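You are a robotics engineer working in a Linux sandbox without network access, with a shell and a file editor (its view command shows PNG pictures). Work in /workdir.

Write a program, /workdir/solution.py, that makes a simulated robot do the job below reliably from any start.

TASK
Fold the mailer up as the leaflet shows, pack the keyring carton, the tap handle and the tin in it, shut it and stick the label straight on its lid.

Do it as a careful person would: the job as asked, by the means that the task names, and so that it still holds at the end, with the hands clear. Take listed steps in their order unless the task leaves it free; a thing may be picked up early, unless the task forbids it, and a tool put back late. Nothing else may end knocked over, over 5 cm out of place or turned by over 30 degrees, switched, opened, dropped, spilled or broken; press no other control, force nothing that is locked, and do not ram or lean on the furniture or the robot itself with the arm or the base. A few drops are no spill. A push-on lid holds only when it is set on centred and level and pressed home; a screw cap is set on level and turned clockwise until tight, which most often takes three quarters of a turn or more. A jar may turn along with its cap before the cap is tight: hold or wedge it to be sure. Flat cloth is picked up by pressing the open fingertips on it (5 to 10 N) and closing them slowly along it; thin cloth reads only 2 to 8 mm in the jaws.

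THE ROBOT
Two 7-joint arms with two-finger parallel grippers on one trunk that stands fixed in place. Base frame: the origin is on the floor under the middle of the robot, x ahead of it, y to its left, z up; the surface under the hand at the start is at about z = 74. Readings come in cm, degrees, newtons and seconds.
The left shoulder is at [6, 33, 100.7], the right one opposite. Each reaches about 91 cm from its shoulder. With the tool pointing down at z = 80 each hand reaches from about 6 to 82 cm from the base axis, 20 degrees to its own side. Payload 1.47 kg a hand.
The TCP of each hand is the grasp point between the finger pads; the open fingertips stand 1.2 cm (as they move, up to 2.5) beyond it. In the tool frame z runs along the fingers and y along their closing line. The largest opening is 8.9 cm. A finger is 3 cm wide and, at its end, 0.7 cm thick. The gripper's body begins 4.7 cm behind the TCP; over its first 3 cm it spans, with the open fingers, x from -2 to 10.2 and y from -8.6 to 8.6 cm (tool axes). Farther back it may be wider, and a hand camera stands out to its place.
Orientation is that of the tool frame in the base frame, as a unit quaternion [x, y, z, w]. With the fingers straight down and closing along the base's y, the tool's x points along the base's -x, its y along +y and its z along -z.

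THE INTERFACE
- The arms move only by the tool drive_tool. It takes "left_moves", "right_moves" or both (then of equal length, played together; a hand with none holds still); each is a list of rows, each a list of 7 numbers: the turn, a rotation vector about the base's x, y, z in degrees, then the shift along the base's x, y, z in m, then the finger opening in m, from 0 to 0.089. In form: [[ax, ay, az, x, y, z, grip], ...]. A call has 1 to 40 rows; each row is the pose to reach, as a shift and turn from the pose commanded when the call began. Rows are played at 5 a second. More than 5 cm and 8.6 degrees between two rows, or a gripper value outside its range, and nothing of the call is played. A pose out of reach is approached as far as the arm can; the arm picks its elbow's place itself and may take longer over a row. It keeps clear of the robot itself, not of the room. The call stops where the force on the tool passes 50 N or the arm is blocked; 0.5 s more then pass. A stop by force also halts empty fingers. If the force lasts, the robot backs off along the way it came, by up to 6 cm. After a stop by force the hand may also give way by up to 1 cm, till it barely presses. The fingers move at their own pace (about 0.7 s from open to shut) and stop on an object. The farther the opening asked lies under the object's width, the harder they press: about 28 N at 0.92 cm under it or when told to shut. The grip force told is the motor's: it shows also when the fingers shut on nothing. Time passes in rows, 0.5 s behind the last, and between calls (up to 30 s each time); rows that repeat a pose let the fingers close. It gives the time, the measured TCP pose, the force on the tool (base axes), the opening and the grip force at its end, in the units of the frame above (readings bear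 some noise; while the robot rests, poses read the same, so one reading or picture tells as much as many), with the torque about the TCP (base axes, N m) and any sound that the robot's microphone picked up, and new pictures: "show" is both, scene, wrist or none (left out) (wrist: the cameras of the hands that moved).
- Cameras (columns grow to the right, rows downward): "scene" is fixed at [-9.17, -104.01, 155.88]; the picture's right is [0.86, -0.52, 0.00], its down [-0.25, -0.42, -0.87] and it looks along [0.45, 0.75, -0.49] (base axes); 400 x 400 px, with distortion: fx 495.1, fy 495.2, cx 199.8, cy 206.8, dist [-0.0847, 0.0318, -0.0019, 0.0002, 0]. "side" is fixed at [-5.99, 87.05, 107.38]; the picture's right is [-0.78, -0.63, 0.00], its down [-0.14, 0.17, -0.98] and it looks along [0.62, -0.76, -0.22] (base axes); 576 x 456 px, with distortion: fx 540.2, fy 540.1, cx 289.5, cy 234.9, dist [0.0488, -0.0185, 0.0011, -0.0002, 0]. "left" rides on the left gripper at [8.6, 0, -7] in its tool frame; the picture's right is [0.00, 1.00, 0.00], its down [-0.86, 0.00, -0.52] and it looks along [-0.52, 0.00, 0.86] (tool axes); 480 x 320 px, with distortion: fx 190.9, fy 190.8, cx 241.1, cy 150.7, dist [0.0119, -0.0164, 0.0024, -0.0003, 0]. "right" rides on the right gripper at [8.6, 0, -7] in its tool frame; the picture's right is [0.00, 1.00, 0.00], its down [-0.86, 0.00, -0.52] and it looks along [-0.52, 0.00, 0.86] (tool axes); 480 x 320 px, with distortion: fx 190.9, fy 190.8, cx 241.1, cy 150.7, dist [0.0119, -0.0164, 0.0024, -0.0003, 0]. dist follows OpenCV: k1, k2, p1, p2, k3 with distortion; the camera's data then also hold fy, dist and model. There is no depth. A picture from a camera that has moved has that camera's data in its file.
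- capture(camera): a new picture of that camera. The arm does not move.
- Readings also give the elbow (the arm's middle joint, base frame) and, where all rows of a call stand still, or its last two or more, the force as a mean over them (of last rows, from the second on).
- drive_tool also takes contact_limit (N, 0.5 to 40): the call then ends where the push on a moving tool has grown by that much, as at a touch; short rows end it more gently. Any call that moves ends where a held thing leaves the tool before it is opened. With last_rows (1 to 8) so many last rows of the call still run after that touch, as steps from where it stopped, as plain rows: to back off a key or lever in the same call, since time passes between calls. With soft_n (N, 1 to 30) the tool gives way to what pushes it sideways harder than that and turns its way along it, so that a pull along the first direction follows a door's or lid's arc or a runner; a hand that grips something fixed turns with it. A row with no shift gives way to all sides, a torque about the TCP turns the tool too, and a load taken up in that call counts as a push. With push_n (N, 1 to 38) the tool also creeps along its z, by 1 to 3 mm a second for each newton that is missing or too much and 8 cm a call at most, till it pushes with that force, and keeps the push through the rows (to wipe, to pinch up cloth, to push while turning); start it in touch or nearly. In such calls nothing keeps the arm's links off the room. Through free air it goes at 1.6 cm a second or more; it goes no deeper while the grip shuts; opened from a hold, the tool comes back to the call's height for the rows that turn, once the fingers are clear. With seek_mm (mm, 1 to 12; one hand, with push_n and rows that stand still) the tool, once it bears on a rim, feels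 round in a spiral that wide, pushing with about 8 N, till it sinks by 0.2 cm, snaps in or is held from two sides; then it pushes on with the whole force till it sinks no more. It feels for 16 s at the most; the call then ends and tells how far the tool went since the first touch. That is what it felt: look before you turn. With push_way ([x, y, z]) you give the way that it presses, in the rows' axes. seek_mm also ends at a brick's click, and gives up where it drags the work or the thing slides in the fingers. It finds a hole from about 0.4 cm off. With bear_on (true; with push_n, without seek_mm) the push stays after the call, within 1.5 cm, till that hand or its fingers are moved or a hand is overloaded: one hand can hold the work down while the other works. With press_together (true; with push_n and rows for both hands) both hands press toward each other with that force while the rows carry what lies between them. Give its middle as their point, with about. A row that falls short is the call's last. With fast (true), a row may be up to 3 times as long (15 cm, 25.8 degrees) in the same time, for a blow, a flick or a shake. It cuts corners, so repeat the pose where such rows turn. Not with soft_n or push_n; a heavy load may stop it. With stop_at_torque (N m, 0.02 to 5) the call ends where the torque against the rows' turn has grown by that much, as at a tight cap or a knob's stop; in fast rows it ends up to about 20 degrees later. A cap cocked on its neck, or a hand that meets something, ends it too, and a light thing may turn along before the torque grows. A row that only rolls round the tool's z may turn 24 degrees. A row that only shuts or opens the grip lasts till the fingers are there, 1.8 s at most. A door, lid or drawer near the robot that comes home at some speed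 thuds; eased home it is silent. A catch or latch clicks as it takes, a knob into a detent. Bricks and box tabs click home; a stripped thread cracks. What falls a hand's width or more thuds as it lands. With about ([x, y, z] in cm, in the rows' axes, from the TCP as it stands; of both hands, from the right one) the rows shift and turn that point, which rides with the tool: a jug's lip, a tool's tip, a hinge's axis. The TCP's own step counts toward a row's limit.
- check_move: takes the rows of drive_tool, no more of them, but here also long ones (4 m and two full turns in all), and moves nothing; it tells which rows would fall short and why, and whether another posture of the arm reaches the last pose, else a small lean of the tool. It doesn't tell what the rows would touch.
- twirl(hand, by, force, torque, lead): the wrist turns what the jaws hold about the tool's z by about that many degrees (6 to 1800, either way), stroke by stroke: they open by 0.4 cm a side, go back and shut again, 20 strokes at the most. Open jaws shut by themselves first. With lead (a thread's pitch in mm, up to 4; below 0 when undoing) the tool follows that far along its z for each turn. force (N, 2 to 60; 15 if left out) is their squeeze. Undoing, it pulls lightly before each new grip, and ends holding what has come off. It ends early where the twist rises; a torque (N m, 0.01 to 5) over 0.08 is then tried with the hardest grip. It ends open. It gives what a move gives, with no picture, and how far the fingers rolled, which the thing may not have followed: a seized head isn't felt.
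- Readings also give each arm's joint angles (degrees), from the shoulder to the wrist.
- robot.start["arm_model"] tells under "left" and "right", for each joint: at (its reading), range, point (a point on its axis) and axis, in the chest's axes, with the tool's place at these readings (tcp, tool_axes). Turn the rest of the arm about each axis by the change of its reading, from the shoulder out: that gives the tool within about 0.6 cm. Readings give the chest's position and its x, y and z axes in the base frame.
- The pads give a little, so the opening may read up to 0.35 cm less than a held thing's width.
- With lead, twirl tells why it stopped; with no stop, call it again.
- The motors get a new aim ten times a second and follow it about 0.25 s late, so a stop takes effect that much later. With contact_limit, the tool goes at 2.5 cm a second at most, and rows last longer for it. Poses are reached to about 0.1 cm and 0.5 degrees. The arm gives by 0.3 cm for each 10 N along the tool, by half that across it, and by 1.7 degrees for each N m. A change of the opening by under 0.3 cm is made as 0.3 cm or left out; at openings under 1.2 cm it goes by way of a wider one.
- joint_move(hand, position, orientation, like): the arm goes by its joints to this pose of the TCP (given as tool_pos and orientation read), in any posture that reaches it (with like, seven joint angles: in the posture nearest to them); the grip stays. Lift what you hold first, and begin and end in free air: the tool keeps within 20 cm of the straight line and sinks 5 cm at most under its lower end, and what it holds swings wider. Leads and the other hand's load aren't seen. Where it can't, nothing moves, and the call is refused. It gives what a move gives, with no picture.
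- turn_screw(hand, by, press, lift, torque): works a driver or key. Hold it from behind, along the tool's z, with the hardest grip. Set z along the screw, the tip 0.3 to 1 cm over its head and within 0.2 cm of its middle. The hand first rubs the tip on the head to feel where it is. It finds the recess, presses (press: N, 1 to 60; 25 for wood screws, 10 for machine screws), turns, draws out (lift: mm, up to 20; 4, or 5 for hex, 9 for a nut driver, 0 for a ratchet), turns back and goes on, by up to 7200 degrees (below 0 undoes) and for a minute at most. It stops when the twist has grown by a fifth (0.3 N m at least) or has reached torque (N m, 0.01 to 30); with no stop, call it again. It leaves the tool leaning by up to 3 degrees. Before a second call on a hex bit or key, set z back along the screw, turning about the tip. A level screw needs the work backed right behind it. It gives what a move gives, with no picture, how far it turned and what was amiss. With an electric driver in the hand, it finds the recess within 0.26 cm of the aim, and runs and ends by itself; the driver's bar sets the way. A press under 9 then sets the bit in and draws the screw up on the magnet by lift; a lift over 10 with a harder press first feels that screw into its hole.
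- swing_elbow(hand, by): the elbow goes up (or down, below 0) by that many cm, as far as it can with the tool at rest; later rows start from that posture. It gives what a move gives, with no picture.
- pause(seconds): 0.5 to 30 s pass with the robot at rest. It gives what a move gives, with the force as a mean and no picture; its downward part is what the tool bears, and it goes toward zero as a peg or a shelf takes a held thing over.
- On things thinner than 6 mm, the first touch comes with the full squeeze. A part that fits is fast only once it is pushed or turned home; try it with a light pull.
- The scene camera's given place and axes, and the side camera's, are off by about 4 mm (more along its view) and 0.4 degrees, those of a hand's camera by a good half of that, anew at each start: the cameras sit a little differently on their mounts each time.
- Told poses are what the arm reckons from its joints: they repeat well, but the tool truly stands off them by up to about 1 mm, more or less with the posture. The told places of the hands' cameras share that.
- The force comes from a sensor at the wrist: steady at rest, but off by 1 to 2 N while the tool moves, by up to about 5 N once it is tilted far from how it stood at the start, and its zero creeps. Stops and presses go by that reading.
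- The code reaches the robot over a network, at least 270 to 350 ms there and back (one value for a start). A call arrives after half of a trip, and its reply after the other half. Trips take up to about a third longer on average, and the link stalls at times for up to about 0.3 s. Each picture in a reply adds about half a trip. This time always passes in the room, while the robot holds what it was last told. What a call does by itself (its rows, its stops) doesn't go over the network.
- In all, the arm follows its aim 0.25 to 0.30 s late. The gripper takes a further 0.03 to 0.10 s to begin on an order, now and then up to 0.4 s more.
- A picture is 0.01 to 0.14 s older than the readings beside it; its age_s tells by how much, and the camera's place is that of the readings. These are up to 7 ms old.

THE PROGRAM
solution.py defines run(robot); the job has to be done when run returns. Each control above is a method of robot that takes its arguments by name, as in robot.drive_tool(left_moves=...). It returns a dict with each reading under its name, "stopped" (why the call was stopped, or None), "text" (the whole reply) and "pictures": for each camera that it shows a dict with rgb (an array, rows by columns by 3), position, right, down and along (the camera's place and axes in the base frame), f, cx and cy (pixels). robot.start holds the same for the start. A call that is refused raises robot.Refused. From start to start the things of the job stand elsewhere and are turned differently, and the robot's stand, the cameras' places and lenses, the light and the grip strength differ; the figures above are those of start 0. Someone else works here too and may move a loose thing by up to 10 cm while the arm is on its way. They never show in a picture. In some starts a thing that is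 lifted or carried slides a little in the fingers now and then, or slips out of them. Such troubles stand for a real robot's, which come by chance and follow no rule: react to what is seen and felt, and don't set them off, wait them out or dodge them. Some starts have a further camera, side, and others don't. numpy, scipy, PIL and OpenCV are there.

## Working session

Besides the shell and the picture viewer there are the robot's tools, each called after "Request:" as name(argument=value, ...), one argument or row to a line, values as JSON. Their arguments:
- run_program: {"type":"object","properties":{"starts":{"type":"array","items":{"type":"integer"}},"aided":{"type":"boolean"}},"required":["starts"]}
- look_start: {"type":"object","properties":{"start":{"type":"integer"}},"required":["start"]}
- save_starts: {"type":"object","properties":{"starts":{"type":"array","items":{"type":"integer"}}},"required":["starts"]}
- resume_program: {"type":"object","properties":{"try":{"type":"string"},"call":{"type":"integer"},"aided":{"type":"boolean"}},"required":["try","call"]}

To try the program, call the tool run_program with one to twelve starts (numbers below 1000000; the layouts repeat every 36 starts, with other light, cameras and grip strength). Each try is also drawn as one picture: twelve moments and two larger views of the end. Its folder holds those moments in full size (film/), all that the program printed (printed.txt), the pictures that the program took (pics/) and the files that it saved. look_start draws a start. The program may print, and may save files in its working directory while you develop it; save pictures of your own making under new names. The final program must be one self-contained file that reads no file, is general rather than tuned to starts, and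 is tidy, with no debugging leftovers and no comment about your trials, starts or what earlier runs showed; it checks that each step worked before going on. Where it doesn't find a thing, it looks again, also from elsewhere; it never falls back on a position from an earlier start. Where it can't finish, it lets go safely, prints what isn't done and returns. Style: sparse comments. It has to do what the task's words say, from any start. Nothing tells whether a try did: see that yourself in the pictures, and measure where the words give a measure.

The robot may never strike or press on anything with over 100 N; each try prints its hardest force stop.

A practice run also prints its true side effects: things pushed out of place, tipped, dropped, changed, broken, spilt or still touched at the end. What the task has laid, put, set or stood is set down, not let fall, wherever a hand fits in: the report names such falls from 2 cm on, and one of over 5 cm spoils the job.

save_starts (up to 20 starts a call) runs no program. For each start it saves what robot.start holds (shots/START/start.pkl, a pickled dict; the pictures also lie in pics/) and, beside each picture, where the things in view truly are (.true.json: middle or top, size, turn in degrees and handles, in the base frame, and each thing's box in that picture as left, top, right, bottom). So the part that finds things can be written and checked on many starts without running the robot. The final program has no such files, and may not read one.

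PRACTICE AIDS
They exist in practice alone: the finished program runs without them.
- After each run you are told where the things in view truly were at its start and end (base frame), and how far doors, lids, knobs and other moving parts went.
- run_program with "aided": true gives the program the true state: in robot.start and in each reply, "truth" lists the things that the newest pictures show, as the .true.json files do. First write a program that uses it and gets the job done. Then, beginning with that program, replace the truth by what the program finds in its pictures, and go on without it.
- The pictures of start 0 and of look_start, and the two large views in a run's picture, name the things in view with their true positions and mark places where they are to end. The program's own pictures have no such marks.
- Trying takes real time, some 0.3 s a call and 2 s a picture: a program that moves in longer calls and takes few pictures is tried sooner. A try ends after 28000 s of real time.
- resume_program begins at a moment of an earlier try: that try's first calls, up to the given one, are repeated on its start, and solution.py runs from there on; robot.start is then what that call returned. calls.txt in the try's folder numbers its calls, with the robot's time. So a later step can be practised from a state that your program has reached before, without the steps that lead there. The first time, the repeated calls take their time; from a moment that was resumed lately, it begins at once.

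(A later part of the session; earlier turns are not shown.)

```bash
cd /workdir && cat src/c_mailer.py src/e_moves.py
```

```text
from a_core import *


def mirrored(half): return half + [(u, -v) for u, v in half[::-1]]


def make_panels():
    """name: (parent, point on the crease, outward direction, outline), all as the blank lies flat."""
    panels = {
        'base': (None, None, None, mirrored([(-5.15, 9.33), (5.15, 9.33)])),
        'front': ('base', (-5.15, 0), (-1, 0), mirrored([(-5.15, 9), (-11.98, 9), (-11.98, 1), (-11.25, 0.7), (-10.98, 0.01)])),
        'back': ('base', (5.15, 0), (1, 0), mirrored([(5.15, 9), (11.98, 9)])),
        'lid': ('back', (11.98, 0), (1, 0), mirrored([(11.98, 8.22), (21.92, 8.22)])),
        'flap': ('lid', (21.92, 0), (1, 0), mirrored([(21.92, 7.8), (26.2, 7.8), (27.47, 7.27), (28, 6)]))}
    for s in HAND:
        def add(name, parent, v, outline):
            panels[name, s] = parent, (0, s * v), (0, s), [(a, s * b) for a, b in outline]
        add('outer', 'base', 9.33, [(-5.15, 9.33), (5.15, 9.33), (5.15, 16.12), (-5.15, 16.12)])
        add('top', ('outer', s), 16.12, [(-4.8, 16.12), (4.8, 16.12), (4.8, 16.82), (-4.8, 16.82)])
        add('inner', ('top', s), 16.82, [(-4.8, 16.82), (4.8, 16.82), (4.5, 23.4), (-4.5, 23.4)])
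        for name, e in (('front', -1), ('back', 1)):
            add(name + ' ear', name, 9, [(e * 5.5, 9), (e * 11.65, 9), (e * 11.65, 11.2), (e * 10.3, 13.6), (e * 5.5, 13.6)])
        add('wing', 'lid', 8.22, [(12.1, 8.22), (21, 8.22), (19, 14.1), (16.3, 14.1), (15, 12.7), (13.5, 11)])
    return panels


PANELS = make_panels()
CREASES = list(PANELS)[1:]
SLOT = {name: 3 + k for k, name in enumerate(CREASES)}
WALLS = ['front', 'back'] + [(name, s) for name in ('outer', 'top', 'inner', 'front ear', 'back ear') for s in HAND]
BLANK = [panel[3] for panel in PANELS.values()]


class Box(Frame):
    """The mailer's frame and the angles of its creases, from its state: x, y and yaw, then the angles of CREASES."""

    def __init__(self, state):
        super().__init__(state[:2], state[2])
        self.angles = dict(zip(CREASES, state[3:]))


class Plan:
    """A raster of a level area: cell (i, j) lies at corner + (i, j) * cell."""

    def __init__(self, corner, size, cell):
        self.corner, self.cell = np.array(corner, float), cell
        self.shape = tuple(int(n / cell) + 1 for n in size)

    def points(self, z):
        grid = np.moveaxis(np.indices(self.shape), 0, -1) * self.cell + self.corner
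        return np.dstack([grid, np.full(self.shape, z)])

    def paint(self, outlines):
        raster = np.zeros(self.shape, np.uint8)
        for k, outline in enumerate(outlines):
            corners = (np.array(outline)[:, 1::-1] - self.corner[::-1]) / self.cell
            cv2.fillPoly(raster, [np.round(16 * corners).astype(np.int32)], k + 1, shift=4)
        return raster

    def gaps(self, outlines):
        """The distance of each cell from the outlines; below zero inside them."""
        return self.distances(self.paint(outlines) > 0)

    def distances(self, cells):
        out, within = (np.minimum(cv2.distanceTransform(part.astype(np.uint8), cv2.DIST_L2, 5), 1e3) for part in (~cells, cells))
        return self.cell * (out - within)

    def index(self, points):
        index = np.clip((points[..., :2] - self.corner) / self.cell + 0.5, 0, np.array(self.shape) - 1).astype(int)
        return index[..., 0], index[..., 1]

    def read(self, raster, points): return raster[self.index(points)]

    def marked(self, points):
        cells = np.zeros(self.shape, bool)
        cells[self.index(points)] = True
        return cells


def rim(outline, spacing):
    """Points along an outline, and the outward direction at each."""
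    corners = np.array(outline, float)
    sides = np.roll(corners, -1, 0) - corners
    sense = np.sign(np.sum(corners[:, 0] * sides[:, 1] - corners[:, 1] * sides[:, 0]))
    rows = [[*(a + d * (k + 0.5) / n), *(sense * d[::-1] * [1, -1] / norm(d))]
            for a, d, n in zip(corners, sides, np.round(norm(sides) / spacing).astype(int)) for k in range(n)]
    return np.hsplit(np.reshape(rows, (-1, 4)), 2)


def rectangle(u0, u1, v0, v1): return [(u0, v0), (u1, v0), (u1, v1), (u0, v1)]


SHEET = Plan((-13, -25), (42, 50), 0.05)
OWNER = SHEET.paint(BLANK)


class Mailer:
    """The mailer's shape in a given state."""

    def __init__(self):
        rims = [rim(outline, 0.8) for outline in BLANK]
        self.panel = np.concatenate([np.full(len(points), k) for k, (points, _) in enumerate(rims)])
        self.flat, self.outward = (np.concatenate(part) for part in zip(*rims))
        self.cut = SHEET.read(OWNER, self.flat + 0.17 * self.outward) == 0
        self.rings = [np.linspace(outline, np.roll(outline, -1, 0), 4, False, axis=1).reshape(-1, 2) for outline in BLANK]

    def places(self, state):
        """For each panel, the turn and shift that take the flat blank's middle plane to where it stands."""
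        places = {'base': (rz(state[2]).as_matrix(), np.array([*state[:2], TABLE + CARD / 2]))}
        axes = np.cross([(*PANELS[name][2], 0) for name in CREASES], UP)
        for name, turn in zip(CREASES, Rot.from_rotvec(axes * np.radians(state[3:])[:, None]).as_matrix()):
            (M, t), point = places[PANELS[name][0]], np.array([*PANELS[name][1], 0.0])
            places[name] = M @ turn, t + M @ (point - turn @ point)
        return [np.array(part) for part in zip(*places.values())]

    def faces(self, state):
        return [t + ring @ M[:, :2].T for M, t, ring in zip(*self.places(state), self.rings)]

    def edges(self, state, eye):
        """Points on the edges of the faces turned to the eye, with the directions along and off the edge."""
        M, t = (part[self.panel] for part in self.places(state))
        points, outward, face = t + np.einsum('nij,nj->ni', M[..., :2], self.flat), np.einsum('nij,nj->ni', M[..., :2], self.outward), M[..., 2]
        side = np.sign(np.sum((eye - points) * face, 1))[:, None]
        return points + side * face * CARD / 2, np.cross(face, outward), outward

    def depths(self, state, eye, points):
        """Where the sight lines through the points meet each panel, as parts of the way to the point."""
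        M, t = self.places(state)
        start, way = np.einsum('ki,kij->kj', eye - t, M), np.einsum('ni,kij->nkj', points - eye, M)
        part = (np.sign(start[:, 2]) * CARD / 2 - start[:, 2]) / np.where(way[..., 2] == 0, 1e-9, way[..., 2])
        met = SHEET.read(OWNER, start + part[..., None] * way) == np.arange(1, len(M) + 1)
        return np.where(met & (part > 0), part, np.inf)

    def telling(self, state, eye):
        """Which edge points end a green face, as seen from the eye: on the outline, and on brown cuts within it."""
        points, along, outward = self.edges(state, eye)
        sight = (points - eye) / norm(points - eye)[:, None]
        across = np.cross(along, sight)
        broad = np.sum(across * outward, 1)
        across *= (np.sign(broad) / np.maximum(norm(across), 1e-6))[:, None]
        seen = self.depths(state, eye, points - 0.2 * outward).min(1) > 1 - 0.15 / norm(points - eye)
        beyond = self.depths(state, eye, points + 0.45 * across).min(1)
        seen &= (np.abs(broad) > 0.2) & (beyond > 1 - 0.5 / norm(points - eye))
        outline = seen & np.isinf(beyond)
        return outline, seen & ~outline & self.cut & (np.sum(sight * outward, 1) < -0.45)
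from d_eyes import *
from b_arms import *


# Each stage below moves hand s of the arms A about the frame B. In a rehearsal the senses read NaN.

def bounded(value, low, high): return float(np.clip(np.nan_to_num(value), low, high))


def press(A, s, at, force, depth=0.67):
    """Presses down with that force; at(h) is the pose at the height h over the surface."""
    A.go(s, [at(6), at(1.5), at(0.6)], dwell=1)
    A.tare(s)
    A.go(s, [at(-depth)], step=0.25, dwell=1)
    felt = A.force(s)[2]
    if felt < 2:
        raise Trouble('there was nothing to press on')
    A.go(s, [A.shifted(s, -UP * bounded((force - felt) * depth / max(felt, 12 * depth), 0.2 - depth, 1))], dwell=1)


def slide(A, paths, force):
    """Presses on a thing with the shut fingers of one hand or both, and takes it along the hands' paths."""
    for s, path in paths.items():
        away = path[:, :2] - SHOULDER[s]
        F, R = Frame(path[0], bearing(away[0] + away[-1]), path[0, 2]), tool(s, 0, 180, ramp(norm(away).max(), 35, 78, 5, 35))
        press(A, s, lambda h: F.tip([0, 0, h], R, x=-1.5), force, force / 24)
    A.together({s: [A.shifted(s, point - path[0]) for point in (*path[1:], path[-1])] for s, path in paths.items()},
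               push_n=force, push_way=[0, 0, -1])
    for s in paths:
        A.go(s, [A.shifted(s, 2 * UP)])


def hold_base(A, B, s):
    press(A, s, lambda h: B.tip([0, -s * 0.5, CARD + h], tool(s, 45, 90), 4, x=-1.5), 25)


def hold_side(A, B, s):
    press(A, s, lambda h: B.tip([0, s * 18.5, CARD + h], tool(s, 50, 90), 7, x=-1.5), 25)


def hold_front(A, B, s):
    def at(d, grip, out=0, down=0): return B.tip([-HALF_U - out, s * (3.3 + d * sin(45)), 5.2 + d * cos(45) - down], tool(s, 45, 90), grip)
    A.go(s, [at(6, 5, 1), at(0, 5, 1), at(0, 2, 0.2), at(0, 0)], dwell=3)
    if not_within(A.opening(s), 0.12, 1):
        raise Trouble('the front wall is not between the fingers')
    A.go(s, [at(0, 0, 0, 0.5)], dwell=1)


def hold_wall(A, B, s):
    def at(d, grip, out=0): return B.tip([-1.6 - out, s * 8.98, 4.5 + d], tool(s, 0, 0, 20), grip)
    A.go(s, [at(6, 4, 1), at(3.5, 4), at(0, 4), at(0, 2), at(0, 0)], dwell=3)
    if not_within(A.opening(s), 0.3, 2):
        raise Trouble('the side wall is not between the fingers')
    A.go(s, [at(-0.4, 0)], dwell=1)


def pry(A, B, s, spot, way, along, R, grip, push, lift):
    """One finger raises the card's edge by friction, then the other, still low, takes it over.

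    Returns the hand's tilt and pose(shift, lean, yaw) for the low finger, the shift counted from the edge as it lay.
    """
    spot, way, along = (np.array([*p, 0.0]) for p in (spot, way, along))
    span, forward = grip + 0.4, B.R.apply(way)
    x, y = np.copysign(1.5, R.apply([1, 0, 0]) @ way), np.copysign(span / 2, -R.apply([0, 1, 0]) @ along)
    tilt, behind = np.degrees(np.arcsin(lift / span)), -way * span * sin(4)

    def pose(shift, lean, yaw=-4):
        turn = Rot.from_rotvec(np.cross(along, way) * np.radians(yaw)) * Rot.from_rotvec(np.cross(along, UP) * np.radians(lean))
        return B.tip(spot + shift, turn * R, grip, x, y)

    def first(h, gap=0, lean=-1): return pose(behind - way * gap + UP * h, lean, 4)
    A.go(s, [first(4, 0.8), first(1.5, 0.8), first(0.6, 0.8)], dwell=1)
    A.tare(s)
    A.go(s, [first(-0.13, 0.8)], step=0.25, dwell=2)
    sink = bounded((4 - A.force(s)[2]) / 25, -0.15, 0.2)
    A.go(s, [A.shifted(s, -UP * sink)], dwell=7, push_n=push + 1, push_way=forward.tolist())
    spot = spot + B.R.inv().apply(A.pose(s)[0] - first(0)[0])
    A.go(s, [first(0.28)], dwell=1)
    spot = spot + way * bounded((push + A.force(s) @ forward) / 17, -0.2, 0.35)
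    A.go(s, [first(0.28), first(0.28), first(0.38, 0, tilt)], turn=4)
    A.go(s, [pose(UP * 0.38, tilt, 0), pose(UP * 0.38, tilt)])
    return tilt, pose


def lift_front(A, B, s):
    tilt, pose = pry(A, B, s, (-HALF_U - WALL, s * 2), (1, 0), (0, -s), tool(s), 3.6, 9, 0.8)
    def arc(a, back=0): return pose(np.array([WALL * (1 - cos(a)) + ramp(a, 20, 45, 0.05, -0.2) - back, 0, WALL * sin(a) - 0.4]), tilt)
    A.go(s, [arc(a) for a in range(10, 66, 5)], dwell=2)
    A.go(s, [arc(50, 0.5), arc(35, 0.5), arc(25, 1.5)])


def lift_back(A, B, s):
    """Raises the back wall by the front edge of the lid's wing."""
    r, slant = 15.28, 18.7
    tilt, pose = pry(A, B, s, (HALF_U + r, s * 9.9), -ray(s * slant), s * ray(90 + s * slant), tool(s, 0, slant), 2.6, 5.5, 0.9)

    def arc(a, back=0):
        shift = np.array([r * (cos(a) - 1) + back, 0, r * sin(a) - 0.5 - ramp(a, 55, 80, 0, 1)])
        return pose(shift, ramp(a, 10, 45, tilt, -45), ramp(a, 10, 60, -4, -slant))
    A.go(s, [arc(a) for a in np.arange(5, 71, 2.5)], dwell=2)
    A.go(s, [arc(a, 0.5) for a in range(60, 29, -10)] + [arc(25, 2)])


def behind_wing(B, s, a, back=0):
    lap = ramp(a, 55, 80, 1.5, 2.5) * cos(45)
    r = 15.2 - lap * (a > 90)
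    p = [HALF_U + r * cos(a) + 0.14 * sin(a) + back, s * (10 - lap), r * sin(a) - lap * (a <= 90)]
    return B.tip(p, rz(s * ramp(a, 20, 70, 12, 0)) * tool(s, 45), x=1.5)


def fold_back(A, B, s):
    """A crease keeps little more than half of a bend, so the wall goes nearly flat to stand upright afterwards."""
    def low(a, r=6): return B.tip([HALF_U + r * cos(a) + 0.14 * sin(a), s * 5, 0.44 + r * sin(a) - 0.14 * cos(a)], tool(s, 30), x=1.5)
    start = int(np.clip(B.angles['back'] - 12, 15, 60))
    A.go(s, [behind_wing(B, s, start, 2)] + [behind_wing(B, s, a) for a in range(start + 3, 133, 5)] + [behind_wing(B, s, 135)])
    A.go(s, [low(133, 10), low(135, 7)] + [low(a) for a in (140, 145, 150, 155, 160, 164, 166, 168, 170, 172)], dwell=30)
    A.go(s, [low(135, 7), low(133, 10)] + [behind_wing(B, s, a) for a in range(130, 69, -10)])


def square_back(A, B, s):
    start = min(B.angles['back'] - 15, 62)
    A.go(s, [behind_wing(B, s, start, 1)] + [behind_wing(B, s, a) for a in np.linspace(start + 2, 99, 8)], dwell=6)
    A.go(s, [behind_wing(B, s, a) for a in (95, 85, 75)] + [behind_wing(B, s, 68, 1)])


def fold_front(A, B, s):
    def at(a, back=0):
        r = WALL - 1.2 * (a > 90)
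        p = [-HALF_U - r * cos(a) - 0.14 * sin(a) - back, s * 3, 0.14 + r * sin(a) - 0.14 * cos(a) - 1.2 * (a <= 90)]
        return B.tip(p, tool(s, 0, 0, ramp(a, 90, 130, 0, 10)), x=-1.5)
    A.go(s, [at(15, 1.5)] + [at(a) for a in range(15, 136, 5)], dwell=8)
    A.go(s, [at(a) for a in range(125, 59, -10)] + [at(60, 1.5)])


def fold_back_ear(A, B, s):
    def at(u, v, h, swing, lean): return B.tip([HALF_U + u, s * (EAR_V + v), h], rz(s * swing) * tool(s, lean, 90))
    behind = ramp(B.angles['back ear', s], -35, 10, 4.8, 2.8) + ramp(B.angles['back'], 60, 90, 1.2, 0)
    A.go(s, [at(behind, 7, 4.6, -8, 54), at(behind, 3.5, 2.1, -8, 54)])
    A.go(s, [at(0, 3.5, 2.1, -8, 54), at(-1.8, 3.2, 2.1, 8, 55), at(-3, 2.6, 2.1, 35, 56), at(-3.7, 1.2, 2.4, 48, 51),
             at(-3.7, -1, 2.6, 54, 49), at(-2.9, -2.8, 2.6, 59, 49), at(-1.3, -3.4, 2.3, 62, 51)], step=1.2, dwell=5)
    A.go(s, [at(-4, -3.4, 3.5, 58, 49), at(-6, -2.5, 6, 50, 47), at(-8, -1, 11, 30, 42)], step=2)


def fold_front_ear(A, B, s):
    def at(u, v, h=2.4): return B.tip([-HALF_U - u, s * (EAR_V + v), h], tool(s, 25, 0, 5))
    A.go(s, [at(5.5, 3.6, 9), at(5.5, 3.6)])
    A.go(s, [at(*p) for p in ((1, 3.6), (-1, 3.3), (-2.6, 2.4), (-3.2, 0.6), (-3.5, -1.2), (-3.6, -2.6), (-3.2, -3.4), (-2.4, -3.5))], step=1.1, dwell=3)
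    A.go(s, [at(-3.8, -3.2, 3), at(-4.2, -2.8, 6), at(-4.2, -1.5, 9)], step=2)


def side_point(outer, roll, r=INNER):
    """(out, up) from the side's crease to the underside of its inner wall, r along it."""
    return OUTER * ray(outer) + TOP * ray(outer + min(0.7 * roll, 90)) + r * ray(outer + roll) + 0.14 * ray(outer + roll - 90) + [0, 0.14]


def side_bends(B, s): return B.angles['outer', s], B.angles['top', s] + B.angles['inner', s]
def side_raised(B, s): return side_point(*side_bends(B, s))[1] > 3.2


def lift_side(A, B, s):
    full = OUTER + TOP + INNER
    tilt, pose = pry(A, B, s, (1.5, s * (HALF_V + full)), (0, -s), (-1, 0), tool(s, 0, 90), 3.6, 7, 0.8)

    def arc(outer, roll, lean=tilt, yaw=-4):
        out, up = side_point(outer, roll)
        return pose(np.array([0, s * (out - full), up - 0.3]), lean, yaw)
    A.go(s, [arc(*bend) for bend in ((2, 5), (3, 9), (4, 14), (6, 22), (10, 30), (16, 36))], step=0.8)
    A.go(s, [arc(18, 36, -28), arc(18, 36, -28, 0), arc(18, 36, -28, 4)])
    A.go(s, [on_side(B, s, 30, 38, grip=3.6, u=-0.5, pitch=22), on_side(B, s, 42, 40, grip=2.5, u=-1.2, pitch=18)], step=1.2)


def on_side(B, s, outer, roll, back=0, grip=0, u=-1.4, pitch=16):
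    """The fingers push the side's edge, later its face; they turn their broad side to it as it comes up."""
    turn = ramp(outer, 47, 90, 90, 0)
    out, up = side_point(outer, roll) - [0, 2.5] if outer + roll < 90 else side_point(outer, roll, 4.1)
    return B.tip([u, s * (HALF_V + out + back + 1.5 * sin(turn) + 0.4 * cos(turn)), up], tool(s, 0, turn, pitch), grip)


def roll_side(A, B, s):
    """Stands the outer wall up and lays the inner wall over the box."""
    outer, roll = side_bends(B, s)
    if side_raised(B, s):
        bends = np.linspace((min(outer, 47), roll), (47, max(roll, 42)), 5)
        A.go(s, [on_side(B, s, *bends[0], 2)] + [on_side(B, s, *bend) for bend in bends], step=1.2)
    roll = max(roll, 42)
    A.go(s, [on_side(B, s, a, roll) for a in (52, 62, 72)] + [on_side(B, s, 82, roll, u=-1.2, pitch=13)], step=1.2)
    A.go(s, [on_side(B, s, 90, a, u=-1, pitch=8) for a in np.linspace(roll, 92, 6)], step=1, dwell=2)
    A.go(s, [side_jaw(B, s, *side_point(90, 82, 4.1), grip) for grip in (0, 1.5, 3, 4.5, 6, 7.2)], step=1.5, dwell=3)
    A.go(s, [side_jaw(B, s, -4.5, h, grip) for h, grip in ((5.5, 7.2), (5.5, 7.2), (5.2, 6))], step=0.8)


def side_jaw(B, s, v, h, grip, finger=-1, lean=0):
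    """The inner (-1) or the outer finger at (v, h) from the side's crease."""
    return B.tip([-0.6, s * (HALF_V + v), h], tool(s, lean, 0, 7), grip, y=s * finger * grip / 2)


def right_side(A, B, s):
    """Stands a rolled side up again that has sprung back. Pressed too soon, its inner wall would catch on the ears."""
    def at(outer, gap, r, tilt=24): return side_jaw(B, s, *(r * ray(outer) + gap * ray(outer - 90)), 5.2, 1, min(90 - outer + tilt, 56))
    outer = float(np.clip(side_bends(B, s)[0], 35, 90))
    A.go(s, [at(outer, 1, r) for r in (11, 8, 6.5, 5.7)], step=1.5)
    A.go(s, [at(a, 0.25, 5.6) for a in np.linspace(outer, 90, 8)], step=1, dwell=1)
    A.go(s, [at(90, 0.25, 5.6, tilt) for tilt in (16, 8, 0)], turn=4)


def close_side(A, B, s):
    """Pinches the inner wall down against the outer, low, where its tab has to slide over the base."""
    A.go(s, [side_jaw(B, s, *place) for place in ((-4.5, 4.8, 5), (-4.3, 4, 4.5), (-3.9, 2.8, 4.1), (-3.4, 1.9, 3.6), (-2.8, 1.4, 3))], step=0.8, dwell=1)
    A.go(s, [side_jaw(B, s, 0.14, 1.3, grip, 1) for grip in (2.5, 2, 1.5)])
    for _ in range(5):
        A.go(s, [(*side_jaw(B, s, 0.14, 1.3, 1, 1)[:2], 0)], dwell=6)
        if not A.opening(s) > 1.1:
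            break
    if A.opening(s) < 0.6:
        raise Trouble('the side is not between the fingers')
    A.go(s, [A.shifted(s, 0, 2.5), A.shifted(s, 0, 2.5), A.shifted(s, UP * 8, 2.5)])


def seat_side(A, B, s):
    def at(h): return B.tip([-0.6, s * 8.6, h], tool(s, 0, 35))
    A.go(s, [at(9), at(9), at(7.8)])
    A.go(s, [at(6)], step=0.3, dwell=2)
    A.go(s, [A.shifted(s, 3 * UP)])


def over_item(F, item, h, spare=None):
    """The hand holds the item h over the table; with spare, its fingers are that much wider than the item."""
    return *F.tip([0, 0, h + 0.6], tool(1, 0, 0, item.pitch), item.width)[:2], item.width + (spare or -item.squeeze)


def pick_up(A, F, s, item):
    A.go(s, [over_item(F, item, 6, 2), over_item(F, item, 2, 2)])
    if not A.go(s, [over_item(F, item, 0, 2)], step=0.7, contact_limit=6):
        raise Trouble(f'a finger came down on something by the {item.name}')
    A.go(s, [over_item(F, item, 0, 0.3), over_item(F, item, 0)], dwell=3)
    if not_within(A.opening(s) - item.width, 0.4 - item.squeeze, 0.5):
        raise Trouble(f'the {item.name} is not between the fingers')
    A.loaded = True
    A.go(s, [over_item(F, item, 2.5)], step=1.3)


def bring(A, B, s, item, F):
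    """Carries the item low over the table to the box's side, and turns it as it is to lie."""
    u, v, _ = B.local(F.o)
    stops = [Frame(B.at([min(u, 16), max(v, 28), 0]), F.yaw), Frame(B.at([0, 28, 0]), F.yaw), Frame(B.at([0, 28, 0]), B.yaw + item.turn)]
    A.go(s, [over_item(G, item, 2.5) for G in stops], step=2.5, turn=7)


def over_box(B, item, u, v, h, spare=None):
    return *B.tip([item.u + u, v, h + 0.6], tool(1, 0, item.turn, item.pitch or 14), item.width)[:2], item.width + (spare or -item.squeeze)


def stow(A, B, s, item, floor, slid=(0, 0)):
    """Lifts the item over the wall and sets it down on what lies in the box."""
    def at(u, v, *rest): return over_box(B, item, u - slid[0], v - slid[1], *rest)
    A.go(s, [at(-3, 18, 2.8), at(-3, 18, 8.4), at(-0.7, 0, 8.4)], step=2.5)
    for u in (0, 0.6, -0.6):
        A.go(s, [at(u - 0.3, 0, 7.8)])
        A.go(s, [at(u, 0, 5.5), at(u, 0, floor - 0.8)], step=0.6, contact_limit=4)
        if not A.pose(s)[0][2] > at(u, 0, floor + 1)[0][2]:
            break
        A.go(s, [at(u - 0.3, 0, 8.4)])
    else:
        raise Trouble(f'the {item.name} does not go down into the box')
    A.loaded = False
    A.go(s, [A.shifted(s, 0, item.width + 0.5)], dwell=2)
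    A.go(s, [at(u - 0.8, 0, floor + 6, 0.5), at(u - 2, 0, floor + 11, 0.5)])


def put_back(A, B, s, item, F):
    u, v, _ = B.local(A.cmd[s][0])
    if abs(v) < 16:
        A.go(s, [over_box(B, item, *p) for p in ((u - item.u, v, 8.4), (-3, 18, 8.4), (-3, 18, 2.8))], step=2.5)
    A.go(s, [over_item(F, item, 2.5)], step=2.5)
    A.go(s, [over_item(F, item, -0.5)], step=0.6, contact_limit=4)
    A.loaded = False
    A.go(s, [A.shifted(s, 0, item.width + 2)], dwell=2)


def fold_wing(A, B, s):
    def at(u, v, swing, h=11.8): return B.tip([HALF_U + u, s * (8.22 + v), h], rz(s * swing) * tool(s, 48, 90))
    A.go(s, [at(3, 8, -8, 14), at(3, 4.8, -8)])
    A.go(s, [at(0, 4.8, -8), at(-2.5, 4.4, 8), at(-4.2, 3.2, 30), at(-5, 1.2, 45), at(-4.7, -1.5, 55), at(-3.5, -3.4, 62), at(-1.6, -4.3, 66)], step=1.2, dwell=8)
    A.go(s, [at(-4.5, -4, 62), at(-7, -2.5, 55, 13), at(-9, 1, 45, 16)], step=2)


def fold_flap(A, B, s):
    """Takes the upright flap loosely between the fingers, from the side, and rolls it forward."""
    def at(a, grip, out=0):
        r = 3.6 + out * cos(75)
        p = [HALF_U - 0.4 - r * sin(a), s * (4.5 + out * sin(75)), CARD / 2 + WALL + LID + r * cos(a)]
        return B.tip(p, ry(-a) * tool(s, 75, 270), grip)
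    A.go(s, [at(0, 5, 5), at(0, 5), at(0, 1.5), at(0, 0.7)], dwell=2)
    A.go(s, [at(a, 0.7) for a in range(8, 97, 8)], dwell=5)
    A.go(s, [at(85, 0.7), at(70, 0.7), at(55, 0.7), at(55, 3), at(55, 3), at(55, 3, 4)])


def lid_point(lid, r, gap=0):
    """(u, h) of a point r along the lid, on its outer side."""
    return np.array([HALF_U, CARD / 2 + WALL]) + r * ray(90 + lid) + gap * ray(lid)


def limp(B): return B.angles['lid'] > 14


def on_flap(B, s, lid, flap, up=0):
    """The flap's edge lies under the shut fingers at first; later their corner pushes its face."""
    lap = 3.3 if limp(B) else 2.3
    u, h = lid_point(lid, LID) + FLAP * ray(90 + lid + flap) + 0.14 * ray(lid + flap) - lap * ray(90 + max(lid + flap, 94))
    return B.tip([u, -s * 2.6, h + up], tool(s, 12, 0, 4), x=-1.5)


def on_lid(B, s, lid, gap=0, r=5.5):
    u, h = lid_point(lid, r, 0.15 + 0.3 * sin(lid) + gap)
    return B.tip([u, s * ramp(r, 0, 5.5, 2.8, 4.5), h], rz(-s * 14) * tool(s, 55, 0, -18), x=1.5)


def tuck_flap(A, B, s):
    """Hand s bends the flap under while the other lowers the lid. Their pushes cancel, so the box stays in place.

    A lid that was bent before comes down by itself; then the other hand stands behind the box meanwhile.
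    """
    lid, flap = B.angles['lid'], B.angles['flap']
    def behind(gap): return on_lid(B, -s, 0, gap, -2.8) if limp(B) else on_lid(B, -s, lid, gap + 0.8)
    A.go(-s, [backed(behind(2.5), 5), behind(2.5), behind(0.3)])
    A.go(s, [on_flap(B, s, lid, flap, 4), on_flap(B, s, lid, flap, 1.5)], dwell=1)
    A.tare(s)
    bent = min(lid + 10, 48)
    A.go(s, [on_flap(B, s, *bend) for bend in np.linspace((lid, flap), (bent, 106), 7)], step=1.2)
    if norm(A.force(s)) < 1.2:
        raise Trouble('the finger has missed the flap')
    lids = np.linspace(bent, 64, 18)
    rows = {s: [on_flap(B, s, angle, min(106 + 2.4 * k, 128, 179 - angle)) for k, angle in enumerate(lids)]}
    if limp(B):
        A.together(rows)
        A.go(s, [on_flap(B, s, 62, 119, -2.2)], step=0.4)
        A.go(-s, [behind(1.2), on_lid(B, -s, 0, 1.2, 4), on_lid(B, -s, 45, 1.5)], step=3)
        A.go(-s, [on_lid(B, -s, angle) for angle in (50, 57, 64)], step=0.7)
    else:
        A.together(rows | {-s: [on_lid(B, -s, angle, max(1.6 - 0.4 * k, 0)) for k, angle in enumerate(lids)]})
    A.go(s, [A.shifted(s, B.R.apply(d)) for d in ([-1, 0, 0.3], [-2, s, 2], [-5, s * 8, 7])], step=1.5)


def press_lid(A, B, s):
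    A.go(s, [on_lid(B, s, angle) for angle in np.linspace(max(B.angles['lid'], 52) + 4, 96, 7)], step=0.6, dwell=5)
    A.go(s, [A.shifted(s, 4 * UP)])


def label_grip(F, swing, slope, v=0, h=0, grip=0, u=0):
    """The right hand lies on its side and holds the label's near right corner."""
    return F.tip([u - 0.1 - 3 * cos(swing), v - 2.6, h], rx(-slope) * rz(-swing) * tool(-1, 90, 180), grip, x=-1.5)


def peel_label(A, F, s, swing):
    def at(*place): return label_grip(F, swing, *place)
    A.go(s, [at(30, -8, 8, 2.4, -8 * sin(swing)), at(14, -6, 1.5, 2.4, -6 * sin(swing)), at(14, 0, 0.1, 2.4)], dwell=1)
    A.go(s, [at(14, 0, 0.1, 1), at(14, 0, 0.1)], dwell=3)
    A.go(s, [at(*p) for p in ((25, 0.1, 0.5), (35, 0.3, 1), (45, 0.7, 1.8), (45, 1.4, 3), (45, 2.2, 4.4), (45, 2.5, 7))], step=0.4, turn=3)
    A.go(s, [at(45, 0, 12, 0, -3)])


def lay_label(A, F, s, swing):
    def at(*place): return label_grip(F, swing, *place)
    A.go(s, [at(45, 1.5, 12), at(45, 1.5, 8)], step=3, turn=6, dwell=2)
    A.go(s, [at(*p) for p in ((45, 1.8, 5.5), (45, 1.4, 4.5), (43, 0.8, 3.2), (40, 0.4, 2.2), (36, 0.2, 1.5), (33, 0.15, 1.1))], step=0.5, dwell=1)


def pin_label(A, F, s):
    A.go(s, [F.tip([0, v, h], tool(s, 40, 270), x=1.5) for v, h in ((6, 5), (2.5, 1.5))])
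    A.go(s, [F.tip([0, 2.5, h], tool(s, 40, 270), x=1.5) for h in (0.5, -0.5)], step=1, dwell=2)


def leave_label(A, F, s, swing):
    def at(*place): return label_grip(F, swing, *place)
    A.go(s, [at(33, 0.42, 1.52, 1.4)], dwell=3)
    A.go(s, [at(33, 0.45 - d, 1.5 + 0.1 * d, 1.4, -0.3 * d) for d in (0.7, 1.5, 3, 6)], step=0.7)


def smooth_label(A, F, s):
    """Presses the label down, from the end that is stuck on to the other."""
    for v in (3.4, 1.7, 0, -1.7, -3.4):
        A.go(s, [F.tip([0, v, h], tool(s), 0) for h in (2.5, 1.2, 0.5, 0.15, -0.2, -0.5, -0.5, -0.5, 2.5)])
```

```bash
cd /workdir && cat src/f_layout.py && sed -n 1,250p src/g_job.py
```

```text
from e_moves import *


ROOM, ABOUT = Plan((10, -70), (100, 140), 0.5), Plan((-35, -55), (90, 110), 0.5)
PIVOT = 3.5


def carried(points, poses):
    """The points of a thing at each of the poses (x, y, yaw)."""
    c, s = cos(poses[..., 2:]), sin(poses[..., 2:])
    u, v = np.array(points, float).T
    return np.stack([poses[..., :1] + c * u - s * v, poses[..., 1:2] + s * u + c * v], -1)


def seen_from(poses, points):
    """The points in the frames of the poses."""
    c, s = cos(poses[..., 2:]), sin(poses[..., 2:])
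    x, y = points[:, 0] - poses[..., :1], points[:, 1] - poses[..., 1:2]
    return np.stack([c * x + s * y, c * y - s * x], -1)


def lack(value, least): return np.maximum(least - value, 0)
def grid(*axes): return np.stack(np.meshgrid(*axes, indexing='ij'), -1).reshape(-1, len(axes)).astype(float)


class Layout:
    """Plans where the blank is folded, how it gets there and where the items wait meanwhile."""

    def __init__(self, arms, edge, label, leaflet):
        self.edge, self.leaflet = edge, leaflet
        self.fixed = np.minimum(ROOM.gaps([placed(FEEDER, label)]), leaflet)
        self.feeder = np.concatenate([placed(rim(outline, 1.5)[0], label) for outline in (FEEDER, LABEL)])
        points = np.concatenate([rim(outline, 2)[0] for outline in BLANK])
        self.blank = points[ABOUT.read(ABOUT.gaps(BLANK), points) > -1.2]
        self.tall, self.low = {}, {}
        for lead in HAND:
            points = self.hand_points(arms, lead)
            self.tall[lead] = ABOUT.distances(ABOUT.marked(points[points[:, 2] < LABEL_Z + 0.5]))
            self.low[lead] = np.minimum(ABOUT.distances(ABOUT.marked(points[points[:, 2] < TABLE + 2.6])),
                                        ABOUT.gaps(BLANK + [rectangle(-5, 15, -22, 22)]))

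    def hand_points(self, arms, lead):
        """Where the hands pass while folding, if the hand lead raises the back wall."""
        stages = [(lift_front, lead), (lift_back, lead), (fold_back, lead)]
        stages += [(stage, s) for s in HAND for stage in (hold_side, fold_back_ear, fold_front_ear, lift_side)]
        points = []
        for stage, s in stages:
            for p, R, grip in rehearse(arms, Box(np.zeros(3 + len(CREASES))), s, [stage]):
                for part in hand_solids(grip):
                    points.append(p + R.apply(np.linspace(part[:, None], part[None], 4).reshape(-1, 3)))
        return np.concatenate(points)

    def work_place(self, now, items):
        """The pose (x, y, yaw) for the folding, and the hand that is to raise the back wall."""
        poses = np.r_[[now], grid(range(40, 55), np.arange(-9, 25, 1.5), range(-25, 26, 5))]
        x, y, yaw = poses[:, 0], poses[:, 1], wrap(poses[:, 2])
        rests = carried(mirrored([(-5.15, 9.33), (-4.3, 19.5), (-2.7, 25.5)]), poses)[..., 0].min(1)
        faults = lack(rests, self.edge + 1.5) + lack(ROOM.read(self.fixed, carried(self.blank, poses)).min(1), 1.5)
        faults += lack(x, 40) + lack(54, x) + 0.3 * lack(25, np.abs(yaw))
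        usual = 0.1 * np.abs(x - 45) + 0.01 * (y - 2) ** 2 + 0.004 * yaw ** 2 + 1.5 * (np.arange(len(poses)) > 0)
        costs = []
        for lead in HAND:
            front = carried([(-13.5, 2 * lead), (-13.5, 6 * lead)], poses)[..., 0] - self.edge
            own = 0.5 * np.minimum(lack(front.min(1), 2.5), lack(-2.5, front.max(1)))
            own += lack(65.3, norm(carried([(21.2, 9.9 * lead)], poses)[:, 0] - SHOULDER[lead]))
            own += lack(ABOUT.read(self.tall[lead], seen_from(poses, self.feeder)).min(1), 1.5)
            crowded = sum(ABOUT.read(self.low[lead], seen_from(poses, self.outline(item, F))).min(1) < 1.5 for item, F in items.items())
            costs.append(4 * (faults + own) + usual + 0.7 * crowded)
        side, best = np.unravel_index(np.argmin(costs), np.shape(costs))
        return poses[best], list(HAND)[side]

    def outline(self, item, F): return placed(rim(item.outline, 0.7)[0], F)

    def route(self, now, goal, items):
        """The blank's poses on its way: to a free spot, round there, and on to the goal; as poses of the pivot."""
        start, end = (np.r_[carried([(PIVOT, 0)], pose)[0], pose[2]] for pose in (now, goal))
        short, routes = wrap(end[2] - start[2]), []
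        for turn in (short, short - np.copysign(360, short))[:1 + (abs(short) > 60)]:
            end = np.r_[end[:2], start[2] + turn]
            routes.append(np.linspace(start, end, 37))
            for spot in grid(range(42, 72, 3), range(-15, 28, 3)):
                for early, late in ((0, 1), (1, 1), (0, 0)):
                    a, b = np.r_[spot, start[2] + early * turn], np.r_[spot, start[2] + late * turn]
                    legs = (start, a, b, end) if early != late else (start, (start + a) / 2, a, end)
                    routes.append(np.r_[[start], np.concatenate([np.linspace(p, q, 13)[1:] for p, q in zip(legs, legs[1:])])])
        routes = np.array(routes)
        points, steps = carried(self.blank - [PIVOT, 0], routes), norm(np.diff(routes, axis=1) * [1, 1, 0.25])
        faults = lack(ROOM.read(self.fixed, points).min(2), 2) ** 2 + lack(routes[..., 0], self.edge + 6)
        faults += lack(76, np.maximum(*(norm(routes[..., :2] - shoulder) for shoulder in SHOULDER.values())))
        crowded = sum(ROOM.read(ROOM.gaps([placed(item.outline, F)]), points).min((1, 2)) < 1 for item, F in items.items())
        return routes[np.argmin((faults[:, 1:] * steps).sum(1) * 3 + steps.sum(1) + 8 * crowded)]

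    def next_drag(self, now, goal, lead, route, items):
        """(item, spot) of the next item to be drawn out of the way or nearer to the left arm, or None."""
        def blank(poses): return ROOM.gaps([placed(outline, Frame(pose[:2], pose[2])) for pose in poses for outline in BLANK])
        swept = blank([np.r_[carried([(-PIVOT, 0)], pose)[0], pose[2]] for pose in route])
        taken = np.minimum(swept, ABOUT.read(self.low[lead], seen_from(goal[None], ROOM.points(0)[..., :2].reshape(-1, 2))).reshape(ROOM.shape))
        spots, moves, lying = grid(np.arange(28, 70, 1.5), np.arange(12, 56, 1.5)), [], blank([now])
        for item, F in items.items():
            others = ROOM.gaps([placed(other.outline, G) for other, G in items.items() if other is not item])
            shape = self.outline(item, F) - F.o[:2]

            def faults(at, spare):
                points = at[..., None, :] + shape
                return (3 * lack(ROOM.read(taken, points).min(-1), 1 + spare) + lack(ROOM.read(others, points).min(-1), 2.3 + spare)
                        + 2 * lack(ROOM.read(self.leaflet, at), 8 + spare) + lack(64 - 2 * spare, norm(at - SHOULDER[1])))
            need = faults(F.o[:2], 0)
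            gaps = ROOM.read(np.minimum(others, lying), np.linspace(F.o[:2], spots, 16)[..., None, :] + shape).min(2)
            left = faults(spots, 1.2) + lack(spots[:, 0] + shape[:, 0].min(), self.edge + 2) * 3 + 2 * lack(gaps.min(0), min(gaps[0, 0] - 0.4, 1))
            best = np.argmin(left + 0.03 * norm(spots - F.o[:2]))
            moves.append((need, left[best], F.o[1], item, spots[best]))
        wanted = [move for move in moves if move[0] > 0.3]
        clean = [move for move in wanted if move[1] < 0.3] or [move for move in wanted if move[1] < move[0] - 1]
        return max(clean, key=lambda move: move[2])[3:] if clean else None
from f_layout import *


def tip_of(pose): return pose[0] + pose[1].apply([0, 0, tip_length(pose[2])])
def turned(pose, like): return Frame((0, 0), 0, 0).tip(tip_of(pose), like[1], like[2])


def overhead(s, point, h=20):
    """A pose from which the hand's camera sees the point, past the fingers."""
    away = point[:2] - SHOULDER[s]
    return backed(Frame(point, bearing(away) / 2, point[2]).tip([0, 0, 0], tool(s, 0, 90, ramp(norm(away), 52, 78, 0, 32))), h)


class Job:
    def __init__(self, robot):
        self.arms = Arms(robot)
        self.eyes = Eyes(self.arms)
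        self.state, self.items, self.label, self.edge = None, {}, None, None
        self.holds, self.locked, self.folding = dict.fromkeys(HAND), set(), False

    @property
    def box(self): return Box(self.state)

    # Moving

    def home(self, s):
        if self.folding:
            return Frame(self.state[:2], np.clip(wrap(self.state[2]), -25, 25)).tip([-8, 20 * s, 23], tool(s, 40, 45))
        return np.array([52, 26 * s, TABLE + 38]), tool(s, 38, 90), 0

    def travel(self, s, way):
        x, y, _ = self.arms.cmd[s][0]
        self.arms.prepare(s, way, np.array([np.clip(x, 35, 50), s * max(s * y, 24), TABLE + 36]))

    def ready(self, s, B, *stages):
        """Turns the hand where it stands, in a posture that suits the stages."""
        way = rehearse(self.arms, B, s, stages)
        first = turned(self.arms.cmd[s], way[0])
        self.travel(s, [first, *between(first, way[0]), *way])
        return way[0]

    def begin(self, s, B, *stages):
        self.arms.go(s, [self.ready(s, B, *stages)])

    def go_home(self, s):
        self.travel(s, [self.home(s)])

    def finish(self, s):
        self.arms.go(s, away_from(self.arms.cmd[s]))
        self.go_home(s)

    def work(self, s, *stages, frame=None):
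        B = frame or self.box
        self.begin(s, B, *stages)
        for stage in stages:
            stage(self.arms, B, s)
        self.finish(s)

    def hold(self, s, holder):
        """Has hand s hold the mailer, and frees the other. A half-raised lid would tip the blank if both let go."""
        for _ in range(3):
            B = self.box
            if self.holds[s]:
                held, at = self.holds[s]
                if held is holder and norm(at.o - B.o) < 1.3 and abs(at.yaw - B.yaw) < 5:
                    return
                if held is hold_base and holder is hold_side:
                    self.hold(-s, hold_side)
                else:
                    self.let_go(s)
            if self.holds[-s] and holder is not hold_side:
                self.let_go(-s)
            self.begin(s, B, holder)
            holder(self.arms, B, s)
            self.holds[s] = holder, B
            if self.holds[-s]:
                self.let_go(-s)
            self.look({'front': 90} if holder is hold_front else {})
        raise Trouble("the mailer doesn't stay where it is held")

    def let_go(self, s):
        A, self.holds[s] = self.arms, None
        if norm(tip_of(A.cmd[s]) - tip_of(self.home(s))) > 6 and A.cmd[s][0][2] < TABLE + 30:
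            if A.cmd[s][2] < A.opening(s) - 0.1:
                A.go(s, [A.shifted(s, 0, min(A.opening(s) + 2.5, 8.9))], dwell=2)
            A.go(s, [A.shifted(s, 1.5 * UP), *away_from(A.shifted(s, 1.5 * UP))])
        self.go_home(s)

    def free_hands(self):
        self.arms.loaded = False
        for s in sorted(HAND, key=lambda s: bool(self.holds[s])):
            for _ in range(3):
                try:
                    self.let_go(s)
                    break
                except Trouble as trouble:
                    print(f'Drawing back: {trouble}')

    def attempt(self, action, *arguments):
        try:
            action(*arguments)
            return True
        except (Trouble, self.arms.robot.Refused) as trouble:
            print(f'Trouble: {trouble}')
            self.free_hands()
            return False

    # Looking

    def survey(self):
        A, E = self.arms, self.eyes
        for x, y in ((52, 24), (42, 36), (60, 20)):
            for s in sorted(HAND, key=lambda s: s * A.cmd[s][0][1]):
                self.travel(s, [(np.array([x, y * s, TABLE + 38]), tool(s, 0, 90), 0)])
            views = [E.take(name) for name in HAND.values()]
            for s in HAND:
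                self.go_home(s)
            views += [E.take(name) for name in HAND.values()]
            self.state, self.edge = E.find_blank([E.take('scene')] + views), E.table_edge(views)
            if self.state is not None:
                break
        else:
            raise Unfinished("the mailer wasn't found")
        table = Plan((self.edge, -65), (55, 130), 0.4)
        near = Plan((self.edge, -60), (42, 70), 0.4)
        score, self.label = max((E.find_label(view, near, self.edge) for view in views[1::2]), key=lambda found: found[0])
        if score < 0.9:
            self.seek_label()
        for chain in A.chains.values():
            chain.feeder = self.label.at([4.5, 0, 0])[:2]
        for item in ITEMS:
            score, F = max((E.find_item(item, view, table, self.edge, self.state) for view in views[::2]), key=lambda found: found[0])
            self.items[item] = F
            if score < 0.45:
                self.seek(item)
        known = [placed(outline, self.box) for outline in BLANK] + [placed(item.outline, F) for item, F in self.items.items()]
        return Layout(A, self.edge, self.label, E.find_leaflet(views[0], ROOM, known))

    def lookouts(self, s, last, z):
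        """Looks from over the place where a thing was last, then from elsewhere: yields each view with the area to search."""
        places = [(x, y * s, z) for y in (30, 45, 12) for x in (self.edge + 12, self.edge + 30)]
        for k, place in enumerate(([last.o] if last else []) + places):
            near = last and not k
            self.travel(s, [overhead(s, np.array(place), 20 if near else 30)])
            yield self.eyes.take(HAND[s]), around(np.array(place), 15 if near else 24, 0.25 if near else 0.35)

    def seek(self, item):
        for _ in range(2):
            for k, (view, plan) in enumerate(self.lookouts(1, self.items[item], TABLE)):
                score, F = self.eyes.find_item(item, view, plan, self.edge, self.state)
                if score > 0.45:
                    close = k == 0 and norm(F.o - self.items[item].o) < 6
                    self.items[item], found = self.eyes.fit_item(item, view, F)
                    if close:
                        return self.items[item]
                    break
        raise Unfinished(f"the {item.name} wasn't found")

    def seek_label(self):
        for _ in range(2):
            last = self.label
            for k, (view, plan) in enumerate(self.lookouts(-1, last, LABEL_Z)):
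                score, F = self.eyes.find_label(view, plan, self.edge)
                if score > 0.9:
                    self.label, found = self.eyes.fit_label(view, F)
                    if last and k == 0 and norm(F.o - last.o) < 6:
                        return self.label
                    break
        raise Unfinished("the label wasn't found")

    def look(self, expected=None):
        """Finds how the mailer stands now; expected are the angles at which creases that were worked on should rest."""
        for rise in (0, 8, 16):
            state = self.eyes.track([self.eyes.take(name) for name in HAND.values()], self.state, expected or {})
            if state is not None:
                self.state = state
                return
            self.free_hands()
            for s in HAND:
                self.travel(s, [backed(self.home(s), rise)])
        raise Unfinished('the mailer was lost from sight')

    # Making room

    def slide(self, poses, z, spots, force, step):
        """Takes a thing through the poses (x, y, yaw) by pressing on it; spots tells where, for each hand."""
        lengths = np.cumsum(np.r_[0, norm(np.diff(poses, axis=0) * [1, 1, 0.25]) + 1e-6])
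        marks = np.linspace(0, lengths[-1], int(lengths[-1] / step) + 3)
        poses = np.stack([np.interp(marks, lengths, part) for part in poses.T], 1)
        paths = {s: np.c_[carried([spot], poses)[:, 0], np.full(len(poses), z)] for s, spot in spots.items()}
        for s in paths:
            self.begin(s, None, lambda A, *_: slide(A, paths, force))
        slide(self.arms, paths, force)

    def drag(self, item, spot):
        F = self.items[item]
        self.slide(np.array([[*F.o[:2], 0], [*spot, 0]]), TABLE + item.thick, {1: (0, 0)}, 7, 1.4)
        self.items[item] = Frame(spot, F.yaw)
        self.arms.go(1, [backed(self.arms.cmd[1], 14)])

    def shove(self, route):
        """Slides the blank along the route, as far as one stroke goes. The fingers slip, so they go farther than it."""
        way = route - route[0]
        stroke = route[0] + 1.35 * way[np.minimum.accumulate((np.abs(way[:, 2]) <= 52) & (norm(way[:, :2]) <= 18))]
        across = ray(90 - (stroke[0, 2] + stroke[-1, 2]) / 2)
        self.slide(stroke, TABLE + CARD, {s: 10 * s * across for s in HAND}, 22, 2.5)
        for s in HAND:
            self.finish(s)

    def make_room(self):
        """Brings the blank and the items to where the folding can be done; returns the hand that is to lead."""
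        layout = self.survey()
        (goal, lead), drags, nudges = layout.work_place(self.state[:3], self.items), 0, 0
        fresh = None
        for _ in range(36):
            route = layout.route(self.state[:3], goal, self.items)
            drag = layout.next_drag(self.state[:3], goal, lead, route, self.items) if drags < 9 else None
            left = norm((route[-1] - route[0]) * [1, 1, 0.28])
            if drag:
                if fresh is drag[0]:
                    drags += 1
                    self.attempt(self.drag, *drag)
                fresh = drag[0]
                self.seek(fresh)
            elif left > ramp(nudges, 0, 5, 1.5, 4) or self.reach_spare(lead) < ramp(nudges, 0, 5, 5, 0):
                fresh, nudges = None, nudges + (left < 6)
                self.go_home(1)
                self.attempt(self.shove, route)
                self.find_blank()
            else:
                self.state[2] = wrap(self.state[2])
                return lead
        raise Unfinished("the mailer couldn't be brought within reach")

    def reach_spare(self, lead):
        farther = self.state.copy()
        farther[0] += 0.7
        return self.room_for(lead, lift_back, frame=Box(farther))

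    def find_blank(self):
        state = self.eyes.find_blank([self.eyes.take(name) for name in HAND.values()])
        if state is None:
            self.survey()
        else:
            self.state = state

    # Folding

    def held_work(self, s, holder, stage):
        self.hold(-s, holder)
```

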